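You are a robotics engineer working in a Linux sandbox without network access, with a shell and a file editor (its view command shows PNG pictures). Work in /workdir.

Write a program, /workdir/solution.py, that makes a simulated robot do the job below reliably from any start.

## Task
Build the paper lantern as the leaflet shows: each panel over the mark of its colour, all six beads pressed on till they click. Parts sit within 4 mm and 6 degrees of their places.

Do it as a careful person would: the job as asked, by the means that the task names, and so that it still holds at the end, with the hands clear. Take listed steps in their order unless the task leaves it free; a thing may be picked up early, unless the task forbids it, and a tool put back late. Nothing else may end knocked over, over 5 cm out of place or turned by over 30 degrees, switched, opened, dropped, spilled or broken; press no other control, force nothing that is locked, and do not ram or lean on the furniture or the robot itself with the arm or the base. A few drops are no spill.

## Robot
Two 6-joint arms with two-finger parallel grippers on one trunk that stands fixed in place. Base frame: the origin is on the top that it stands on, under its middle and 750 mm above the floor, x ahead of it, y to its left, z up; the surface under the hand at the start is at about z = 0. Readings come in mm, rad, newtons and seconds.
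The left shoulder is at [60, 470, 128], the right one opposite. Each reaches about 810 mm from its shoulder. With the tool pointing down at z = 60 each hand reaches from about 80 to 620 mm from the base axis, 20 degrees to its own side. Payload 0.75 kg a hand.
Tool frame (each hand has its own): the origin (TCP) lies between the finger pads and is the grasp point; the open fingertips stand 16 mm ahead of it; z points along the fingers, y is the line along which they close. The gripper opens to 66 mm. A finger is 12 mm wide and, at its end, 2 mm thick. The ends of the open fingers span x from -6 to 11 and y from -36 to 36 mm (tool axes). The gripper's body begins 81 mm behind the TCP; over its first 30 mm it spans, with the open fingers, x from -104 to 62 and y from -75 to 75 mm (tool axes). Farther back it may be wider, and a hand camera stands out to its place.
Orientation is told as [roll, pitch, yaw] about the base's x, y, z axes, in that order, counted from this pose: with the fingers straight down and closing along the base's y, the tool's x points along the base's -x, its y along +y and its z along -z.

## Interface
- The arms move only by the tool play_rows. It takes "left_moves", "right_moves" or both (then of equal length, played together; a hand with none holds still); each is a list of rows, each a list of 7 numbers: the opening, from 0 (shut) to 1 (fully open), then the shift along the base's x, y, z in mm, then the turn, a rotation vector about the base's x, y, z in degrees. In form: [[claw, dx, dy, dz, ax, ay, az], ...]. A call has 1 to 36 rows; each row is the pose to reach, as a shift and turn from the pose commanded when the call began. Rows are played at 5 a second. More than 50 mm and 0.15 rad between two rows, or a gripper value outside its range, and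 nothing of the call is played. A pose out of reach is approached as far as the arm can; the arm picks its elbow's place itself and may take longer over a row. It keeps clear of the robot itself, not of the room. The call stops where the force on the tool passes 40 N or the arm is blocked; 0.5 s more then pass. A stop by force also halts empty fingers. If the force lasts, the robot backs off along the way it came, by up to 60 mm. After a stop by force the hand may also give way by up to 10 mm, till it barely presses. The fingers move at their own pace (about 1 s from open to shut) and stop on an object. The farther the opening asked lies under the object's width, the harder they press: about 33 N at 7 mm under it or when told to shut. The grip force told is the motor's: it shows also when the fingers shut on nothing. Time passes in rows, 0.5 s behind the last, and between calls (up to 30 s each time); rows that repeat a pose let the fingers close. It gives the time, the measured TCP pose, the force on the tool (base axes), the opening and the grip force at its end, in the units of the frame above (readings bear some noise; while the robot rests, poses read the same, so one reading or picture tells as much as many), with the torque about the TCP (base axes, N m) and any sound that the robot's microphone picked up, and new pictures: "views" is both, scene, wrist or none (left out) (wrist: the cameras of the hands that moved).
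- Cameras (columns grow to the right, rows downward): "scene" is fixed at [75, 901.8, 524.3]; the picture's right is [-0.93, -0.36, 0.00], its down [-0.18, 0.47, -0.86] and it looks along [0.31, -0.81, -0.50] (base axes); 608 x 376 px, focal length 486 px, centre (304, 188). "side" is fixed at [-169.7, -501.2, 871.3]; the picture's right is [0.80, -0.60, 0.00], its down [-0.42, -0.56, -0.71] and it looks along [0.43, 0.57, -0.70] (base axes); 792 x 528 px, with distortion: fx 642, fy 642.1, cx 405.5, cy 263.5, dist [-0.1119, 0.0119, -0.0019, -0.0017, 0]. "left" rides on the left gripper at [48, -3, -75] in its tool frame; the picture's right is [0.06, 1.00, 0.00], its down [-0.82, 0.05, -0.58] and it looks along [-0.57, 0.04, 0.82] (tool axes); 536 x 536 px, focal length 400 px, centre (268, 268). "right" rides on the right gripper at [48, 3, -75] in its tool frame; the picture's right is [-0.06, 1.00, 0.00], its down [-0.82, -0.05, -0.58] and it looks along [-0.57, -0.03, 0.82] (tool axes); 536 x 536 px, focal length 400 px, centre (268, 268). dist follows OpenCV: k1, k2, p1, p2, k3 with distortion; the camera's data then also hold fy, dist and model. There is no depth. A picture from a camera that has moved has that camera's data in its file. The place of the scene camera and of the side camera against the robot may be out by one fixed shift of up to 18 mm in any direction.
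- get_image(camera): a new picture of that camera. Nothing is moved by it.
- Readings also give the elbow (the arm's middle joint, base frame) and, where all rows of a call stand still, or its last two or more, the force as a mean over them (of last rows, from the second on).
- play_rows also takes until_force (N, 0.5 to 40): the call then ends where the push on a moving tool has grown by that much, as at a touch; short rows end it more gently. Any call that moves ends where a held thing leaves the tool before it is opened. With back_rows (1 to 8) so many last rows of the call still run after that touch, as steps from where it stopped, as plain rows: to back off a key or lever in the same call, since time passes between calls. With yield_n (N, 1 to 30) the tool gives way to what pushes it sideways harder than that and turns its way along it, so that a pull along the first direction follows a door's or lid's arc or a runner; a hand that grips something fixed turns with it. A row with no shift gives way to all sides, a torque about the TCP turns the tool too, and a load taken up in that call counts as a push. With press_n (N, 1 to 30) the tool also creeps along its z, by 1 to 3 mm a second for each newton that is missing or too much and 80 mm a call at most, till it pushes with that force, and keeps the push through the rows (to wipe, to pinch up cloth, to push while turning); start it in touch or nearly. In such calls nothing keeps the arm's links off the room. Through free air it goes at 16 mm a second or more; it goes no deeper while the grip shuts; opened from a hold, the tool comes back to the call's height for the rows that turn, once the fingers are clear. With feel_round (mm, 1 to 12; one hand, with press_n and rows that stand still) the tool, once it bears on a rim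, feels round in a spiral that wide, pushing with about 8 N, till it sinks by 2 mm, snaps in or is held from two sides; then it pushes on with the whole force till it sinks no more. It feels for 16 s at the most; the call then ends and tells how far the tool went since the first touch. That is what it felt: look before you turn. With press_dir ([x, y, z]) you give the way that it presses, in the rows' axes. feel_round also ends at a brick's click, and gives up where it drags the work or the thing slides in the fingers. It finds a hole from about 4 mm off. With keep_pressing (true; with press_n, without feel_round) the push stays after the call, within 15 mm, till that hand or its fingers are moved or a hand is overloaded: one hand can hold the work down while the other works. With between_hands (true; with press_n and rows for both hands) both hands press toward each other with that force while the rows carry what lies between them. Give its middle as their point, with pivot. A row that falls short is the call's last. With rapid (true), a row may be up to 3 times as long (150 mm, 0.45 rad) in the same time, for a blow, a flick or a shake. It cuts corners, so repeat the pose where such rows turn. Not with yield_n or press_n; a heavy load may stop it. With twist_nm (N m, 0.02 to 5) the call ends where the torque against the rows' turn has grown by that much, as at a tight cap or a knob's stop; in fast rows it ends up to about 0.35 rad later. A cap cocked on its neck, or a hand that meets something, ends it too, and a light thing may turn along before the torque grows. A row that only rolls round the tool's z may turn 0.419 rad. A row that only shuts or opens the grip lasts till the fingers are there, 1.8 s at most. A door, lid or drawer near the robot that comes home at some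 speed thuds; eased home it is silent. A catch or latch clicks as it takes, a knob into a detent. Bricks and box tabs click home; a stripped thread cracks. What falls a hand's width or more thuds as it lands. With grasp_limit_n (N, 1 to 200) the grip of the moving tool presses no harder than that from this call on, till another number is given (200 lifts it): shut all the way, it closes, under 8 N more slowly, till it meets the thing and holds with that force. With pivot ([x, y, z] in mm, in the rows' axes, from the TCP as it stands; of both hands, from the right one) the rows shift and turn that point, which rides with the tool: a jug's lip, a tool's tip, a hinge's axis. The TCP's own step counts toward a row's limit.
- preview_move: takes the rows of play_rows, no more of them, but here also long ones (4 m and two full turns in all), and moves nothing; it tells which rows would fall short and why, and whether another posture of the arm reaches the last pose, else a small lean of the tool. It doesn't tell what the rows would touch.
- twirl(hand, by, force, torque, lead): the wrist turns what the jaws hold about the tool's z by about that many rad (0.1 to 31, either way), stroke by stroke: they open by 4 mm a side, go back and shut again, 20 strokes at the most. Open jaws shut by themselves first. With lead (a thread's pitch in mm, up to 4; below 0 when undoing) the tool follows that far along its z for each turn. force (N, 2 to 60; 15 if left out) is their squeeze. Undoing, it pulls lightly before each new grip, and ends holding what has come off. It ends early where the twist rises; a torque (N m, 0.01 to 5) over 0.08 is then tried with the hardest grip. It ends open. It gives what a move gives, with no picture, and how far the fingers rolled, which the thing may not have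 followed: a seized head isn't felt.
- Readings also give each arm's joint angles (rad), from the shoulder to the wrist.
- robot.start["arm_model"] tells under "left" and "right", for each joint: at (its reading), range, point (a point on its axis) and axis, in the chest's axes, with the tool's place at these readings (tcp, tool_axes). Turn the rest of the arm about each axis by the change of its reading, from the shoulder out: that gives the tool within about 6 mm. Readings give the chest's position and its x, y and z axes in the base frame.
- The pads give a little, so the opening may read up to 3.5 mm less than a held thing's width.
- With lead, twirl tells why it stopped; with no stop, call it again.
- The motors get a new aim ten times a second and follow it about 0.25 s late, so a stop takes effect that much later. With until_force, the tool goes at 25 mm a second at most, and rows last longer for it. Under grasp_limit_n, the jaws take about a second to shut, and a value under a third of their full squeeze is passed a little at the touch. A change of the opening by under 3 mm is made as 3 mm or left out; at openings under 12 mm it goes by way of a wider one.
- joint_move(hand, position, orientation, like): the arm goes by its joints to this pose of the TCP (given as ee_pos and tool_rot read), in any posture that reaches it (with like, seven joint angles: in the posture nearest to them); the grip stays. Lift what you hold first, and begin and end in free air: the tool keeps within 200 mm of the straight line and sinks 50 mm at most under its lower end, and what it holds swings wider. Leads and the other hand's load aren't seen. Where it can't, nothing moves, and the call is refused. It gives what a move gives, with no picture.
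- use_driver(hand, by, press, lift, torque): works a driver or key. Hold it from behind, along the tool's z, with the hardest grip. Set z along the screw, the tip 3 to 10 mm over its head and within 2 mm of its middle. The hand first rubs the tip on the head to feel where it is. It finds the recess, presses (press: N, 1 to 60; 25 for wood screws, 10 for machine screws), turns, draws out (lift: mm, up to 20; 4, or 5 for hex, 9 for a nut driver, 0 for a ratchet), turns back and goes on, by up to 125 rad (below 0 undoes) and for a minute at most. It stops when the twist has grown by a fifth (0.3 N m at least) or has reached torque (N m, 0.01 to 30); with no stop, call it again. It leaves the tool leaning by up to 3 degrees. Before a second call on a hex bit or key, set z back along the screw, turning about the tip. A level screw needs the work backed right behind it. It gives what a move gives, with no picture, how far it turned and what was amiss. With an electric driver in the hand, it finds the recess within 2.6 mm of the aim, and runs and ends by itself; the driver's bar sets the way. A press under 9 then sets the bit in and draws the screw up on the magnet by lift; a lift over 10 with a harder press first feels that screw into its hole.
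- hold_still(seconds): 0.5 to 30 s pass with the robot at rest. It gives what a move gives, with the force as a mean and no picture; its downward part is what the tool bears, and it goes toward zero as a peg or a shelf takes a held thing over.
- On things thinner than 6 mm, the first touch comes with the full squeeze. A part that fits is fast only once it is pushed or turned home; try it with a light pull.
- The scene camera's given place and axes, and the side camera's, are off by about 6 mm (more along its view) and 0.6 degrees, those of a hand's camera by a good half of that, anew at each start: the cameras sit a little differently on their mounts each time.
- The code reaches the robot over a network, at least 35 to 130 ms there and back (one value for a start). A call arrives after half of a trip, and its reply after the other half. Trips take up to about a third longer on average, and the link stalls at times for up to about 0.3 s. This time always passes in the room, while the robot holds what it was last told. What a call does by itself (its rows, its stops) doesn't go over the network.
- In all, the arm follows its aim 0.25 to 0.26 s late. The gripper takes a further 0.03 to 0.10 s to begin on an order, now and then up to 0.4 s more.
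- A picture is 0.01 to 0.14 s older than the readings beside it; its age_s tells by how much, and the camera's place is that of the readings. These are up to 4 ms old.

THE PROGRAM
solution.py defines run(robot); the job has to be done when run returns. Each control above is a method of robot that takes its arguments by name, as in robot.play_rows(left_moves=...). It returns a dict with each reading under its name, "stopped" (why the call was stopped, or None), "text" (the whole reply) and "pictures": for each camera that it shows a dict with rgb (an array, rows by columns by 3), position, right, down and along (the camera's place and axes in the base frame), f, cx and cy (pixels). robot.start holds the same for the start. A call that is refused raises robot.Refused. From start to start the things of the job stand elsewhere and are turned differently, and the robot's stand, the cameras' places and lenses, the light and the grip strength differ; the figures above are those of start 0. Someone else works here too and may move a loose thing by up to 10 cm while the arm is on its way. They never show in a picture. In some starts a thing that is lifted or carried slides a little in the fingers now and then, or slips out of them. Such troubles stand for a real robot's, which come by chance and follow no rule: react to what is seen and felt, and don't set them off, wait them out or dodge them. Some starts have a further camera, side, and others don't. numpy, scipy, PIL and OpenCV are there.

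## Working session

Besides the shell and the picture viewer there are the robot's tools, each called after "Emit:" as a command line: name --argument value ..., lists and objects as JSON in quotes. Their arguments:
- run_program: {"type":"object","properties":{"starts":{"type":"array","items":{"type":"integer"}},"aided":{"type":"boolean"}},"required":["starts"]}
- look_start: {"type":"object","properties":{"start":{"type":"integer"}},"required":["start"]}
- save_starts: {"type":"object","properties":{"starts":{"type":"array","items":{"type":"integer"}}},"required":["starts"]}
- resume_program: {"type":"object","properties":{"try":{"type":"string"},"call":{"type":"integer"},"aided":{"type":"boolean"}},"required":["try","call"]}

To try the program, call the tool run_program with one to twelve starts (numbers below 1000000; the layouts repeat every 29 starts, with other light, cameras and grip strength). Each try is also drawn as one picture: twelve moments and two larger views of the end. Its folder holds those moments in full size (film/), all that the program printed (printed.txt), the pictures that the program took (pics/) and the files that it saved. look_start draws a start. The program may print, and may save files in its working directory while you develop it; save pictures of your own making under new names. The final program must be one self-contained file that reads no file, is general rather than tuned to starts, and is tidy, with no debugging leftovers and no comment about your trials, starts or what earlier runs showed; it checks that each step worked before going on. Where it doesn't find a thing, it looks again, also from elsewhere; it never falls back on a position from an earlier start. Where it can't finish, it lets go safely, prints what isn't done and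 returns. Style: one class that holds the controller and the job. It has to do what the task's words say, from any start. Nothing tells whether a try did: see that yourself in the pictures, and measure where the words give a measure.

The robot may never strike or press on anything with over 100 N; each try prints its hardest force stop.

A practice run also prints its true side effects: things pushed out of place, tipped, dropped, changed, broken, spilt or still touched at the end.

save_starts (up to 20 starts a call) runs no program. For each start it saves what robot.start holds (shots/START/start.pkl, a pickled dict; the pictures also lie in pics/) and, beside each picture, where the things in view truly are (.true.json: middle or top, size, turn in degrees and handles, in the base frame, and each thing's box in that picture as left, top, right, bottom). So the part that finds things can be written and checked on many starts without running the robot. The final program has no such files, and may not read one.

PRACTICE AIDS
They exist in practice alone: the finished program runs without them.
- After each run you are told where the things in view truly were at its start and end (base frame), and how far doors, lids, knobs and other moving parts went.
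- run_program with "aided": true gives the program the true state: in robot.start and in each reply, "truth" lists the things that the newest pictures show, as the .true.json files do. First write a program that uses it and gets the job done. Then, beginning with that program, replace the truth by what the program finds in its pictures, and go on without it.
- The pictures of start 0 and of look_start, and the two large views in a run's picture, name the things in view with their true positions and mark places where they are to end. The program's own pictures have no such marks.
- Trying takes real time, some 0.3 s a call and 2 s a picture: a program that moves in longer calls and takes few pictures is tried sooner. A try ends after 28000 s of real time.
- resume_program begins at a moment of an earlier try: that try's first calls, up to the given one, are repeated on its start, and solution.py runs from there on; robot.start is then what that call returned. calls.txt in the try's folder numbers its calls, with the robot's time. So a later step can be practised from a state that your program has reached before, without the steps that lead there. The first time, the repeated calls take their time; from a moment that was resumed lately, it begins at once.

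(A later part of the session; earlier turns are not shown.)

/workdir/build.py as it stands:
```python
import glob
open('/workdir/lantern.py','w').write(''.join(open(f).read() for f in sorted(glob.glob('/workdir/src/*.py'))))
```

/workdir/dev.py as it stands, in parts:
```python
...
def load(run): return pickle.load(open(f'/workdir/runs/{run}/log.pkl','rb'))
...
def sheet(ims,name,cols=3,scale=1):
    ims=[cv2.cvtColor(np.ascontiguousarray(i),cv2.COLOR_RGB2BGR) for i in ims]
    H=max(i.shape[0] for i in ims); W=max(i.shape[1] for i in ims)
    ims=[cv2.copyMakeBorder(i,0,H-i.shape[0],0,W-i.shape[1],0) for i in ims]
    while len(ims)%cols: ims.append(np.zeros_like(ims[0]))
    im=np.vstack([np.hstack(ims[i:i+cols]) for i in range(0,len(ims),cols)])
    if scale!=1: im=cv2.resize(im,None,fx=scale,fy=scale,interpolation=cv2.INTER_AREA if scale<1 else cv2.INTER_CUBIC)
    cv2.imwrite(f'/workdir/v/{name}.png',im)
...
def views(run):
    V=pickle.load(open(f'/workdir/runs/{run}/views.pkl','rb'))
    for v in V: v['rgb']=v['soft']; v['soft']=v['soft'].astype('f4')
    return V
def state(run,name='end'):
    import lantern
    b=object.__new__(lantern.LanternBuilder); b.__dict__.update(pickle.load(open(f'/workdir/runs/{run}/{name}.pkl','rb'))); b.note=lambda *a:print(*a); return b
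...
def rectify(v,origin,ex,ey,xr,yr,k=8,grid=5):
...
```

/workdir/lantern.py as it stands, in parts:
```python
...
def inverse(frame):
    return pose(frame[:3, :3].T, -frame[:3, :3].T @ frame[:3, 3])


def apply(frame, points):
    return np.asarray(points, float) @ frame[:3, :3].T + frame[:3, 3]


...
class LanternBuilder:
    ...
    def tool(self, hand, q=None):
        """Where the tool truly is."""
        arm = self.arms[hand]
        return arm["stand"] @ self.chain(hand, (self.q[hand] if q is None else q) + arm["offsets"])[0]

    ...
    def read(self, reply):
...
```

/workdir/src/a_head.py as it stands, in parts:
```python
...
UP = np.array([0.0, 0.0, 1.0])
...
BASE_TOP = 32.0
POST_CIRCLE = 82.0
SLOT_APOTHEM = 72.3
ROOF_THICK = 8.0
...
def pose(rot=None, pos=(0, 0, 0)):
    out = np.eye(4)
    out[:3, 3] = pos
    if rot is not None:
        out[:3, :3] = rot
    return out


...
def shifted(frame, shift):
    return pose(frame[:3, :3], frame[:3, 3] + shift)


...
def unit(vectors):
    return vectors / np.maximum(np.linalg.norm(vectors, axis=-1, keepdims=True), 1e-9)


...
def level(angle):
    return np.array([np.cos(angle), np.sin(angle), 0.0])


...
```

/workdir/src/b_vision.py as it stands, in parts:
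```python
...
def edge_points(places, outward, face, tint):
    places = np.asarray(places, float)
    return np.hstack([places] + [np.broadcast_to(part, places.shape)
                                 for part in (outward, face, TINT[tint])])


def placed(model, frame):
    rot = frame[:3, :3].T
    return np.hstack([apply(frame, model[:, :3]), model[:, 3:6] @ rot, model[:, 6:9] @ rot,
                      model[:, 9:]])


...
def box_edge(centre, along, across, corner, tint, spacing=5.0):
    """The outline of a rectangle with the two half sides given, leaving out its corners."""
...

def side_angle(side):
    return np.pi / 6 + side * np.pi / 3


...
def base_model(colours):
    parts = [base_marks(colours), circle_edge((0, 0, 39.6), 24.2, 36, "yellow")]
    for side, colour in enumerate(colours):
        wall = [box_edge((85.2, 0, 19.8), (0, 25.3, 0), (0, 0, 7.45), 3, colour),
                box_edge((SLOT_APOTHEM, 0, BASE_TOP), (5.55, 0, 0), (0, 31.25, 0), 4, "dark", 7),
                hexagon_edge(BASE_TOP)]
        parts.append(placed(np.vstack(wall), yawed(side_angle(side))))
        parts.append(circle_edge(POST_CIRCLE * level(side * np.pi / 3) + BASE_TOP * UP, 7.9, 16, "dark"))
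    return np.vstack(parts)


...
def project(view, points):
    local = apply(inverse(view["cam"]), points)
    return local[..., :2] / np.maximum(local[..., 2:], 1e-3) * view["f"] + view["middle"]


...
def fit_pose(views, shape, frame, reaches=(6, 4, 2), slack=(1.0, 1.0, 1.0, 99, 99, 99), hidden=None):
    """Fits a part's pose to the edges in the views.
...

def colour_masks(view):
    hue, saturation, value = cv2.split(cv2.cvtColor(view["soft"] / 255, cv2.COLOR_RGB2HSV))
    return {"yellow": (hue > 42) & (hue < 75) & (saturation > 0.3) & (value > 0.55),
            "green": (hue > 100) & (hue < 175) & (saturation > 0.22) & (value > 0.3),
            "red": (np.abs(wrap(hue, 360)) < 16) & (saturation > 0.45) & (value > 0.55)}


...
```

View /workdir/v/s1.png

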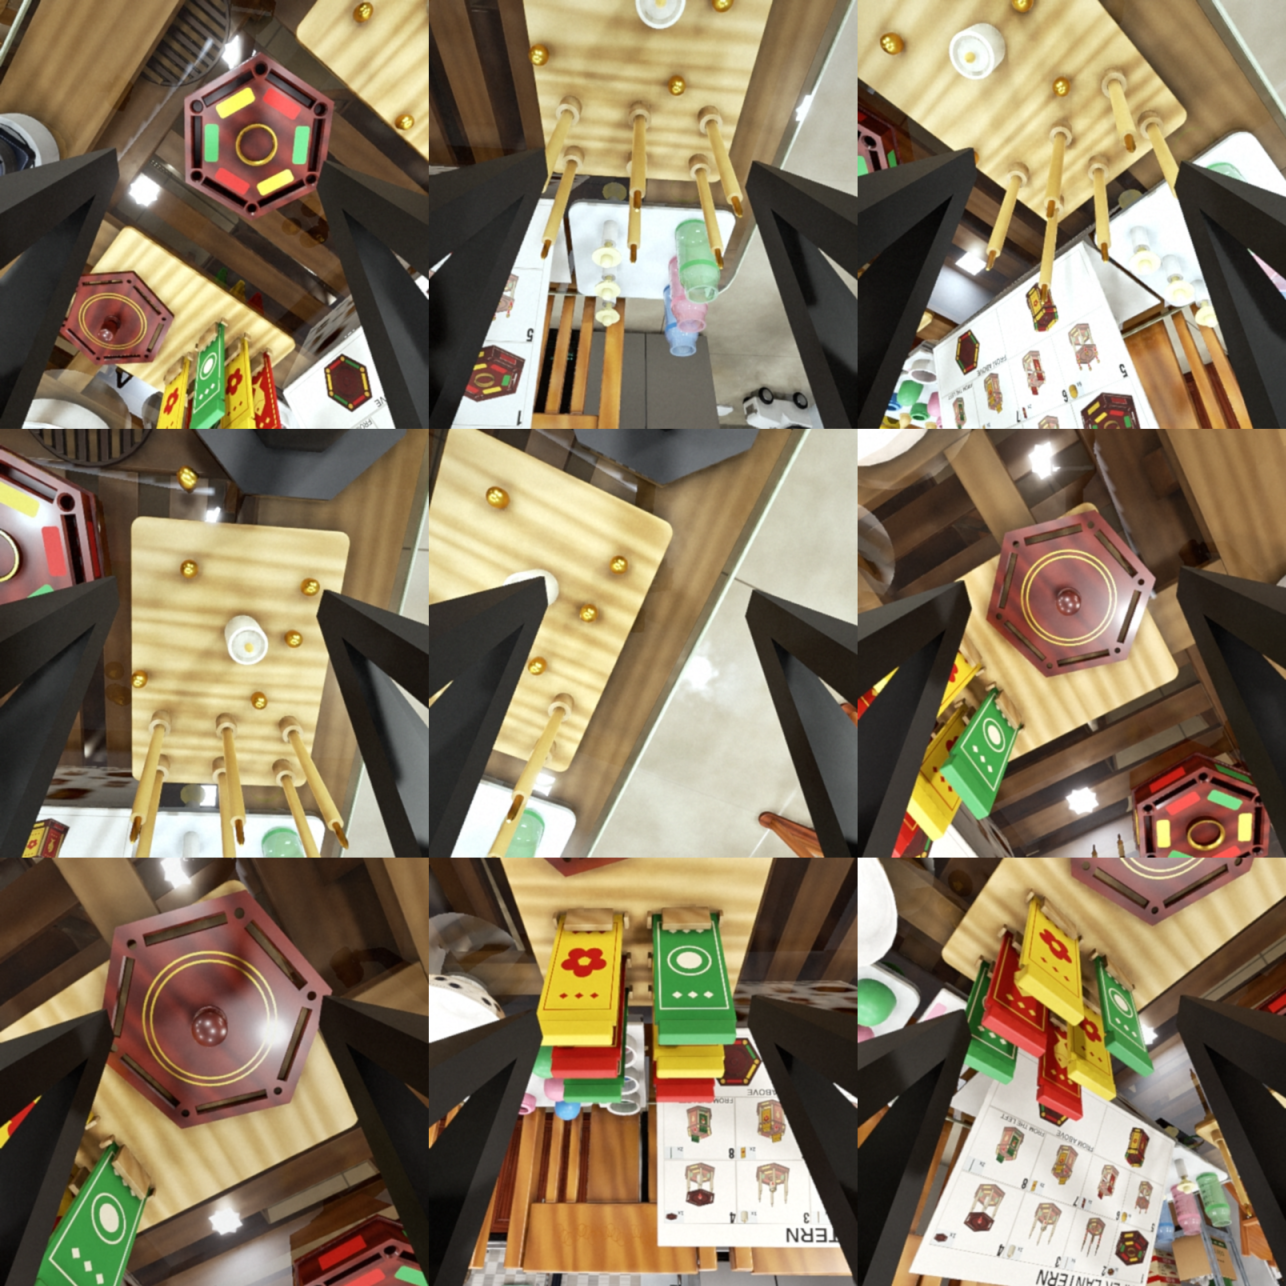

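```bash
cd /workdir; python3 -c "
from dev import *
ims=[pickle.load(open(f'shots/{n}/start.pkl','rb'))['pictures']['scene']['rgb'] for n in (0,4,8,12,17,23)]
sheet([np.asarray(i) for i in ims],'s1',2,1)
import json,glob
for n in range(29):
    T={}
    for f in glob.glob(f'shots/{n}/pics/*.true.json'):
        for t in json.load(open(f))['things']: T[(t['name'],tuple(t['centre']))]=t
    s=pickle.load(open(f'shots/{n}/start.pkl','rb'))
    g=lambda k:[t for t in T.values() if k in t['name']]
    b=g('base')[0]; r=g('roof'); c=g('candle'); be=g('bead')
    P=np.array([t['centre'] for t in g('panel')]); Q=np.array([t['centre'] for t in g('post')])
    print(n,'base',b['centre'][:2],b['yaw'],'d%.0f'%np.hypot(b['centre'][0]-60,b['centre'][1]-470),'roof',r[0]['centre'][:2] if r else '', 'pan',P.mean(0)[:2].round() if len(P) else '','posts',Q.mean(0)[:2].round(),'cand',c[0]['centre'] if c else '','L',np.round(s['left_ee_pos']),'R',np.round(s['right_ee_pos']))
"
```

```text
0 base [234.0, 203.0] -173.0 d319 roof [239.0, -147.0] pan [ 422. -114.] posts [440. 430.] cand [300.0, 439.0, 42.0] L [286. 306. 351.] R [ 395. -471.  202.]
1 base [231.0, 127.0] 178.0 d383 roof [191.0, -90.0] pan [ 429. -117.] posts [440. 430.] cand [333.0, 561.0, 37.0] L [357. 407. 314.] R [ 395. -470.  202.]
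2 base [285.0, 129.0] -83.0 d409 roof [184.0, -151.0] pan [ 426. -158.] posts [440. 380.] cand [215.0, 424.0, 42.0] L [288. 305. 340.] R [ 395. -470.  203.]
3 base [267.0, 190.0] 92.0 d348 roof [268.0, -157.0] pan [438. -86.] posts [440. 430.] cand [193.0, 343.0, 42.0] L [260. 359. 322.] R [ 394. -470.  202.]
4 base [221.0, 70.0] 11.0 d431 roof [253.0, -251.0] pan [ 424. -167.] posts [440. 380.] cand [210.0, 282.0, 42.0] L [368. 458. 306.] R [ 395. -470.  202.]
5 base [293.0, 174.0] -90.0 d377 roof [226.0, -87.0] pan [ 416. -100.] posts [439. 428.] cand [201.0, 425.0, 42.0] L [320. 480. 266.] R [ 395. -470.  202.]
6 base [230.0, 141.0] -6.0 d370 roof [204.0, -118.0] pan [ 420. -114.] posts [440. 430.] cand [194.0, 495.0, 42.0] L [283. 310. 354.] R [ 394. -469.  202.]
7 base [301.0, 127.0] -90.0 d419 roof [181.0, -183.0] pan [ 431. -158.] posts [440. 380.] cand [332.0, 347.0, 42.0] L [316. 442. 317.] R [ 395. -470.  202.]
8 base [280.0, 165.0] -83.0 d376 roof [181.0, -109.0] pan [ 426. -120.] posts [440. 430.] cand [256.0, 355.0, 42.0] L [295. 368. 303.] R [ 395. -469.  202.]
9 base [297.0, 148.0] -92.0 d400 roof [256.0, -160.0] pan [ 433. -145.] posts [440. 380.] cand [287.0, 512.0, 37.0] L [357. 437. 258.] R [ 395. -470.  202.]
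10 base [226.0, 150.0] -106.0 d360 roof [194.0, -119.0] pan [ 424. -112.] posts [421. 423.] cand [205.0, 386.0, 42.0] L [311. 486. 252.] R [ 395. -470.  202.]
11 base [247.0, 142.0] 177.0 d378 roof [189.0, -114.0] pan [434. -89.] posts [440. 430.] cand [274.0, 492.0, 42.0] L [343. 466. 250.] R [ 395. -469.  202.]
12 base [295.0, 192.0] -88.0 d364 roof [224.0, -154.0] pan [ 436. -105.] posts [440. 430.] cand [290.0, 438.0, 42.0] L [311. 414. 340.] R [ 394. -469.  202.]
13 base [230.0, 166.0] -175.0 d348 roof [188.0, -90.0] pan [ 422. -102.] posts [426. 429.] cand [212.0, 535.0, 42.0] L [369. 437. 315.] R [ 395. -470.  202.]
14 base [278.0, 168.0] -73.0 d372 roof [217.0, -110.0] pan [424. -92.] posts [440. 430.] cand [260.0, 502.0, 42.0] L [272. 319. 355.] R [ 395. -470.  202.]
15 base [273.0, 176.0] -92.0 d363 roof [231.0, -175.0] pan [ 421. -115.] posts [440. 430.] cand [206.0, 359.0, 42.0] L [350. 458. 329.] R [ 395. -470.  202.]
16 base [279.0, 170.0] -97.0 d371 roof [252.0, -74.0] pan [437. -84.] posts [426. 412.] cand [256.0, 463.0, 42.0] L [316. 365. 252.] R [ 395. -471.  202.]
17 base [218.0, 223.0] -104.0 d293 roof [207.0, -63.0] pan [436. -58.] posts [430. 479.] cand [282.0, 654.0, 19.0] L [283. 436. 282.] R [ 395. -470.  202.]
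18 base [240.0, 178.0] 101.0 d343 roof [262.0, -93.0] pan [443. -80.] posts [433. 432.] cand [213.0, 398.0, 42.0] L [329. 378. 289.] R [ 394. -469.  202.]
19 base [228.0, 157.0] 73.0 d355 roof [194.0, -166.0] pan [ 425. -103.] posts [440. 430.] cand [342.0, 430.0, 42.0] L [294. 383. 266.] R [ 395. -470.  202.]
20 base [261.0, 172.0] 81.0 d359 roof [281.0, -124.0] pan [ 439. -127.] posts [440. 430.] cand [210.0, 407.0, 42.0] L [339. 455. 291.] R [ 395. -470.  202.]
21 base [266.0, 194.0] 86.0 d344 roof [190.0, -152.0] pan [ 432. -107.] posts [439. 430.] cand [279.0, 436.0, 42.0] L [331. 421. 338.] R [ 395. -470.  202.]
22 base [236.0, 171.0] -19.0 d347 roof [206.0, -87.0] pan [443. -80.] posts [440. 430.] cand [294.0, 433.0, 42.0] L [351. 400. 260.] R [ 395. -469.  202.]
23 base [271.0, 240.0] -99.0 d312 roof [233.0, -39.0] pan [432. -62.] posts [440. 480.] cand [201.0, 615.0, 34.0] L [355. 428. 264.] R [ 411. -560.  212.]
24 base [293.0, 169.0] -88.0 d381 roof [201.0, -132.0] pan [443. -80.] posts [419. 430.] cand [220.0, 334.0, 42.0] L [269. 401. 282.] R [ 395. -469.  202.]
25 base [225.0, 229.0] -168.0 d292 roof [225.0, -105.0] pan [420. -48.] posts [440. 480.] cand [254.0, 614.0, 37.0] L [376. 398. 278.] R [287.   3. 222.]
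26 base [301.0, 185.0] -94.0 d373 roof [194.0, -111.0] pan [428. -97.] posts [440. 430.] cand [219.0, 511.0, 42.0] L [331. 451. 252.] R [ 394. -470.  202.]
27 base [230.0, 154.0] 5.0 d359 roof [225.0, -170.0] pan [ 432. -101.] posts [440. 430.] cand [285.0, 389.0, 42.0] L [287. 306. 354.] R [ 395. -470.  202.]
28 base [276.0, 177.0] -75.0 d364 roof [275.0, -108.0] pan [ 434. -111.] posts [440. 430.] cand [265.0, 447.0, 42.0] L [300. 365. 294.] R [ 395. -470.  202.]
```

View /workdir/v/s1.png

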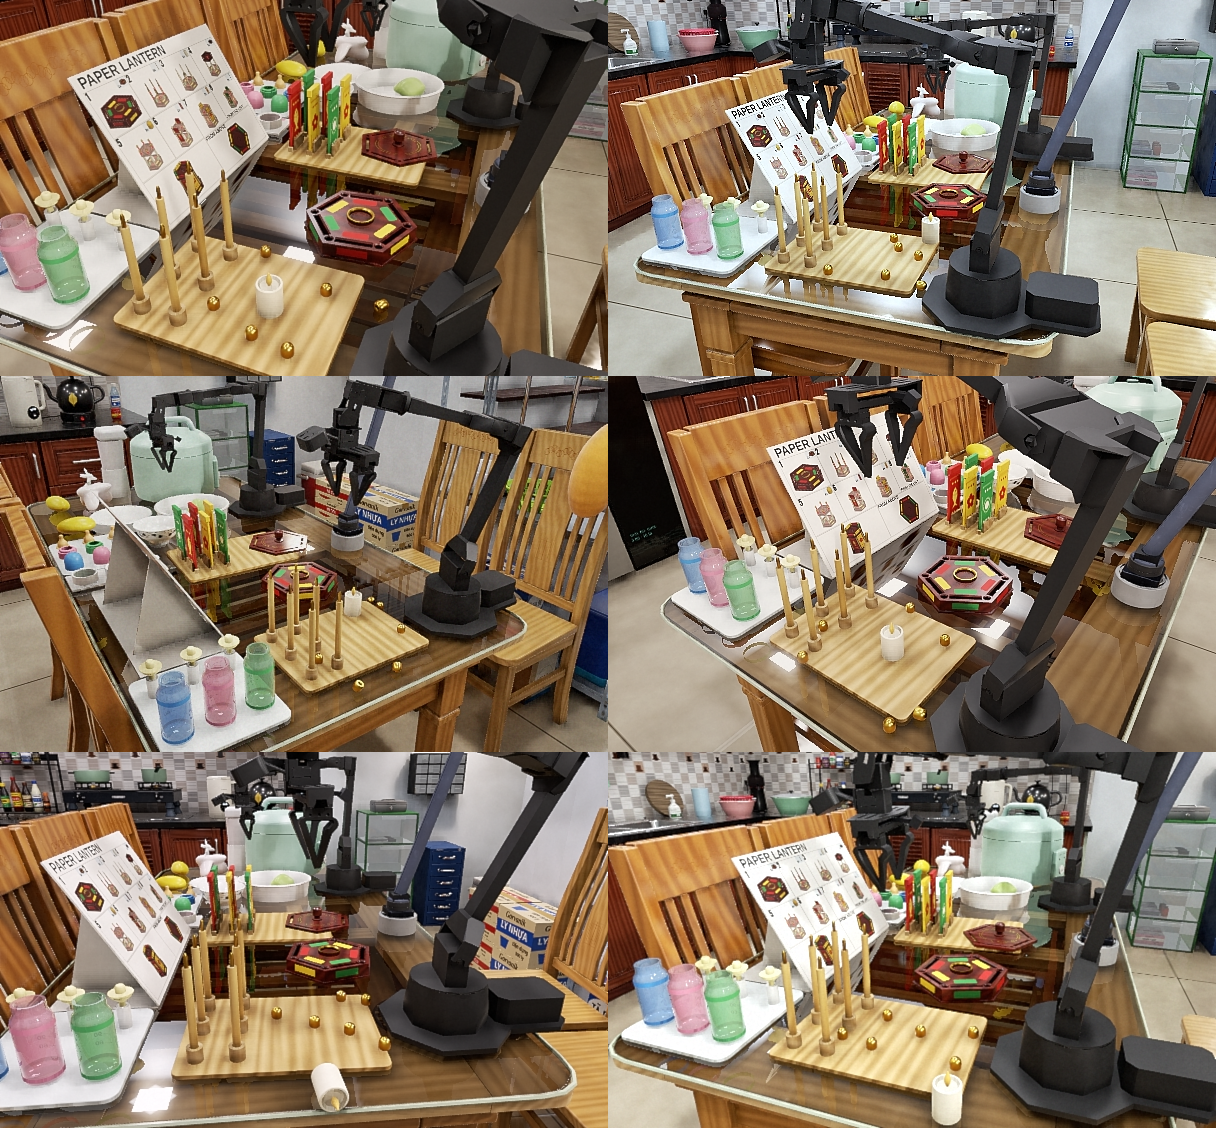

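```bash
cd /workdir; python3 -c "
from dev import *
import lantern as L
V=views('008_start0'); b=state('008_start0')
T=b.tool('right'); print(T.round(2)); print(b.reply['right_opening'])
ims=[]
for i in range(28,32):
    v=V[i]; e=L.apply(L.inverse(T),v['cam'][:3,3]); print(i,v['hand'],e)
    if abs(e[1])>abs(e[0]): ims.append(rectify(v,T[:3,3]+T[:3,1]*np.sign(e[1])*35,T[:3,0],-T[:3,2],(-120,80),(-30,150),3,10))
    else: ims.append(rectify(v,T[:3,3],T[:3,1],-T[:3,2],(-100,100),(-30,150),3,10))
sheet([np.clip(i.astype('f4')**.7*5.5,0,255).astype('u1') for i in ims],'s1',2,1)
"
```

```text
[[ -0.17   0.99   0.01 301.32]
 [  0.99   0.17  -0.02 -60.53]
 [ -0.03   0.01  -1.   257.02]
 [  0.     0.     0.     1.  ]]
11.7
28 left [ 329.57  -42.58 -112.97]
29 left [ 329.73  -42.86 -112.68]
30 left [ 329.85  -42.94 -112.48]
31 left [ 330.06  -43.   -112.49]
```

View /workdir/v/s1.png

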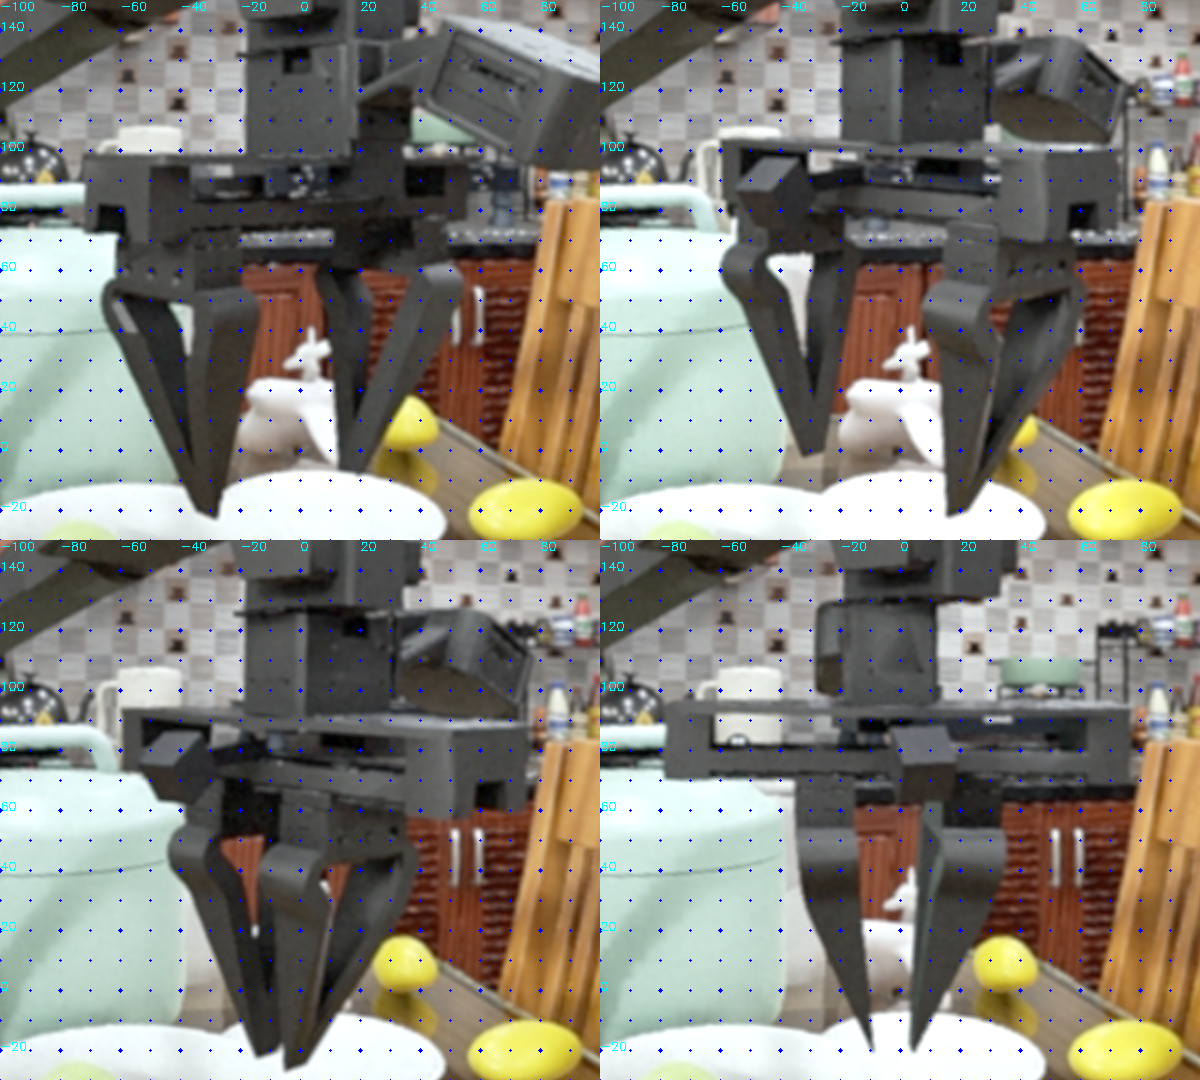

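```bash
cd /workdir; python3 - <<'E'
s=open('src/a_head.py').read()
s=s.replace("SLOT_APOTHEM = 72.3","SLOT_APOTHEM = 71.0")
s+='''

# ---------------------------------------------------------------- shapes
# A shape is a list of convex pieces, each a cloud of points in the part's frame.

def turned(*profile):
    """A solid of revolution with these (radius, height) corners."""
    spokes = np.array([level(a) for a in np.arange(48) * np.pi / 24])
    return np.vstack([radius * spokes + height * UP for radius, height in profile])


def block(half_x, half_y, low, high):
    return np.array(list(itertools.product((-half_x, half_x), (-half_y, half_y), (low, high))), float)


def hexagon(apothem, low, high):
    return np.array([apothem / np.cos(np.pi / 6) * level(k * np.pi / 3) + z * UP
                     for k in range(6) for z in (low, high)])


SHAPES = {
    "base": [hexagon(85, 0, BASE_TOP), turned((24.2, BASE_TOP), (24.2, 40))],
    "post": [turned((6, 0), (6, 144)), turned((2.75, 144), (2.75, 160), (1, 164))],
    "cup": [turned((11, 0), (11, 20))],
    "candle": [turned((18.7, 0), (18.7, 48)), turned((3, 48), (4, 58), (1, 68))],
    "roof": [hexagon(84.8, 0, ROOF_THICK), turned((12, 20), (12, 41), (9, 44))],
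    "bead": [turned((9, 0), *[(9 * np.cos(a), 10 + 9 * np.sin(a)) for a in np.linspace(0, 1.5, 9)])],
    "panel": [block(2.5, 30.5, 0, 138), block(6, 28, 138, 152)],
    "foot": [turned((105, 0), (105, 12)), turned((70, 12), (70, 140))]}


def distance(shape, frame, points):
    """How far each point is from the round or boxed bounds of the shape's pieces."""
    local, nearest = apply(inverse(frame), points), np.inf
    for piece in shape:
        low, high = piece.min(0), piece.max(0)
        outside = np.maximum(local - high, low - local)
        if len(piece) > 8:
            outside[..., 0] = np.linalg.norm(local[..., :2], axis=-1) - high[0]
            outside = outside[..., ::2]
        nearest = np.minimum(nearest, np.linalg.norm(np.maximum(outside, 0), axis=-1)
                             + np.minimum(outside.max(-1), 0))
    return nearest


def hand_balls(opening):
    """Balls (x, y, z, radius) in the tool frame that fill the hand."""
    balls = [(52, 0, -80, 15), (-66, 0, -115, 25), (-84, 0, -108, 25)]
    balls += [(0, 0, z, 31) for z in range(-110, -215, -25)]
    balls += [(x, y, -80, 13) for x in (-6, 6) for y in np.linspace(-64, 64, 9)]
    for z, half_width, thick in ((14.5, 6.5, 3), (10, 8, 5), (4, 10, 7.5), (-4, 13, 11), (-15, 17, 16),
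                                 (-28, 22, 21), (-43, 28, 26), (-58, 22, 22)):
        radius = thick / 2
        balls += [(k * (half_width - radius), side * (opening / 2 + radius), z, radius)
                  for k in (-1, 0, 1) for side in (-1, 1)]
    return np.array(balls, float)


def skin(shape):
    """Small balls all over a shape."""
    balls = []
    for piece in shape:
        corners = piece[::6] if len(piece) > 12 else piece
        for first, second in itertools.combinations(corners, 2):
            count = int(np.linalg.norm(second - first) / 12) + 2
            balls.extend(np.linspace(first, second, count))
    cells = np.unique(np.round(np.array(balls) / 9), axis=0, return_index=True)[1]
    return np.c_[np.array(balls)[cells], np.zeros(len(cells))]
'''
open('src/a_head.py','w').write(s)

s=open('src/b_vision.py').read()
s=s.replace("box_edge((SLOT_APOTHEM, 0, BASE_TOP), (5.55, 0, 0)","box_edge((72.3, 0, BASE_TOP), (5.55, 0, 0)")
s=s.replace('''def side_angle(side):''','''def outline(shape, eye, spacing=3.0):
    """The model of the outline that a shape shows to an eye."""
    ahead = unit(shape[0].mean(0) - eye)
    across = np.linalg.svd(ahead[None])[2][1:]

    def flat(points):
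        return (1000 * (points - eye) @ across.T / ((points - eye) @ ahead)[:, None]).astype(np.float32)

    rims = [piece[cv2.convexHull(flat(piece), returnPoints=False)[:, 0]] for piece in shape]
    parts = []
    for k, rim in enumerate(rims):
        sides = np.roll(rim, -1, axis=0) - rim
        ends = np.cumsum(np.linalg.norm(np.cross(sides, unit(rim - eye)), axis=1) + 1e-9)
        steps = np.arange(spacing / 2, ends[-1], spacing)
        side = np.searchsorted(ends, steps)
        share = 1 - (ends[side] - steps) / np.diff(np.r_[0, ends])[side]
        places = rim[side] + sides[side] * share[:, None]
        face = unit(eye - places)
        outward = unit(np.cross(sides[side], face))
        outward *= np.sign(((places - rim.mean(0)) * outward).sum(1))[:, None]
        shown = np.ones(len(places), bool)
        for other in rims[:k] + rims[k + 1:]:
            shown &= ~within(flat(other), flat(places + 0.5 * outward))
        parts.append(edge_points(places, outward, face, "any")[shown])
    return np.vstack(parts)


def within(polygon, points, margin=0.0):
    """Which points lie in a convex polygon, or within the margin of it."""
    sides = np.roll(polygon, -1, axis=0) - polygon
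    inward = unit(sides[:, ::-1] * (1, -1))
    inward *= np.sign(((polygon.mean(0) - polygon) * inward).sum(1))[:, None]
    return (points @ inward.T - (polygon * inward).sum(1) >= -margin).all(1)


def side_angle(side):''')
s=s.replace('''def colour_masks(view):''','''def edge_maps(view):
    """For eight directions, how surely an edge runs across that direction near each pixel."""
    if "edges" not in view:
        dx, dy = (cv2.Sobel(view["soft"], -1, *order, scale=1 / 8) for order in ((1, 0), (0, 1)))
        maps = []
        for x, y, _ in map(level, np.arange(8) * np.pi / 8):
            rise = np.linalg.norm(x * dx + y * dy, axis=2) - 2 * np.linalg.norm(y * dx - x * dy, axis=2)
            maps.append(cv2.dilate(np.clip(rise / 10, 0, 1).astype(np.float32), np.ones((3, 3))))
        view["edges"] = np.where(view["free"] > 0, np.array(maps), np.nan)
    return view["edges"]


def match(views, shape, frame, shifts, spacing=8.0):
    """How well the views show a shape's outline at each of these small shifts from a pose."""
    scores = []
    for view in views:
        model = placed(outline(shape, apply(inverse(frame), view["cam"][:3, 3]), spacing), frame)
        points = model[:, :3]
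        along = project(view, points + 0.1 * np.cross(model[:, 6:9], model[:, 3:6])) - project(view, points)
        bins = np.round(np.arctan2(along[:, 0], -along[:, 1]) * 8 / np.pi).astype(int) % 8
        maps = edge_maps(view)
        pixels = np.clip(project(view, points + shifts[:, None]) + 0.5, 0, maps.shape[1] - 1).astype(int)
        found = maps[bins, pixels[..., 1], pixels[..., 0]]
        scores.append((np.nansum(found, 1), np.isfinite(found).sum(1), np.full(len(shifts), len(points))))
    total, seen, count = np.sum(scores, 0)
    return total / np.maximum(seen, 0.6 * count)


def scan(views, shape, frame, extent, step=2.0):
    """The poses within the (x, y) extent of a pose at which a shape matches, the best first."""
    tile = np.arange(-20, 20, step)
    tile = np.array([(x, y, 0) for x in tile for y in tile])
    found = []
    for x, y in itertools.product(*(np.arange(-reach + 20, reach + 20, 40) for reach in extent)):
        middle = shifted(frame, (x, y, 0))
        scores = match(views, shape, middle, tile)
        for _ in range(2):
            best = scores.argmax()
            found.append((scores[best], shifted(middle, tile[best])))
            scores[np.linalg.norm(tile - tile[best], axis=1) < 14] = 0
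    return sorted(found, key=lambda item: -item[0])


def colour_masks(view):''')
open('src/b_vision.py','w').write(s)
E
python3 build.py; python3 - <<'E'
from dev import *
from lantern import *
import time
V=views('008_start0')
vs=[V[13],V[14],V[15]]
t=time.time(); F=scan(vs,SHAPES['post'],pose(None,(430,430,8)),(100,160)); print(time.time()-t)
for s,f in F[:12]:
    g,sh,n,_=fit_pose(vs,lambda e:outline(SHAPES['post'],e),f,(4,2),(.02,.02,.001,9,9,3))
    print(round(s,2),f[:3,3],g[:3,3],np.degrees(g[:2,2]),round(sh,2),n)
print({k:len(skin(s)) for k,s in SHAPES.items()})
E
```

```text
0.9940340518951416
0.86 [474. 424.   8.] [474.38 424.2    7.92] [-0.23  0.38] 0.6 129
0.85 [472. 352.   8.] [472.37 350.73   7.75] [ 0.33 -0.23] 0.58 133
0.84 [496. 508.   8.] [494.48 507.45   8.12] [0.12 0.06] 0.45 79
0.82 [414. 426.   8.] [414.24 425.46   7.59] [0.04 0.11] 0.51 104
0.81 [414. 500.   8.] [414.21 500.62   7.89] [0.39 0.03] 0.66 128
0.81 [414. 350.   8.] [413.   350.83   8.12] [ 0.2  -0.04] 0.61 124
0.81 [476. 500.   8.] [475.46 499.51   8.46] [-0.36  0.2 ] 0.71 134
0.79 [476. 348.   8.] [472.66 350.44   8.97] [ 0.2 -0.1] 0.55 126
0.75 [484. 334.   8.] [483.45 333.97   7.85] [0.54 0.24] 0.4 81
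0.74 [500. 510.   8.] [494.76 507.59  11.94] [-0.16  0.05] 0.49 86
0.74 [430. 508.   8.] [428.52 507.7    8.24] [0.04 0.28] 0.48 94
0.69 [494. 426.   8.] [492.11 426.92   7.95] [ 0.52 -0.75] 0.36 78
{'base': 617, 'post': 72, 'cup': 27, 'candle': 127, 'roof': 368, 'bead': 27, 'panel': 102, 'foot': 1472}
```

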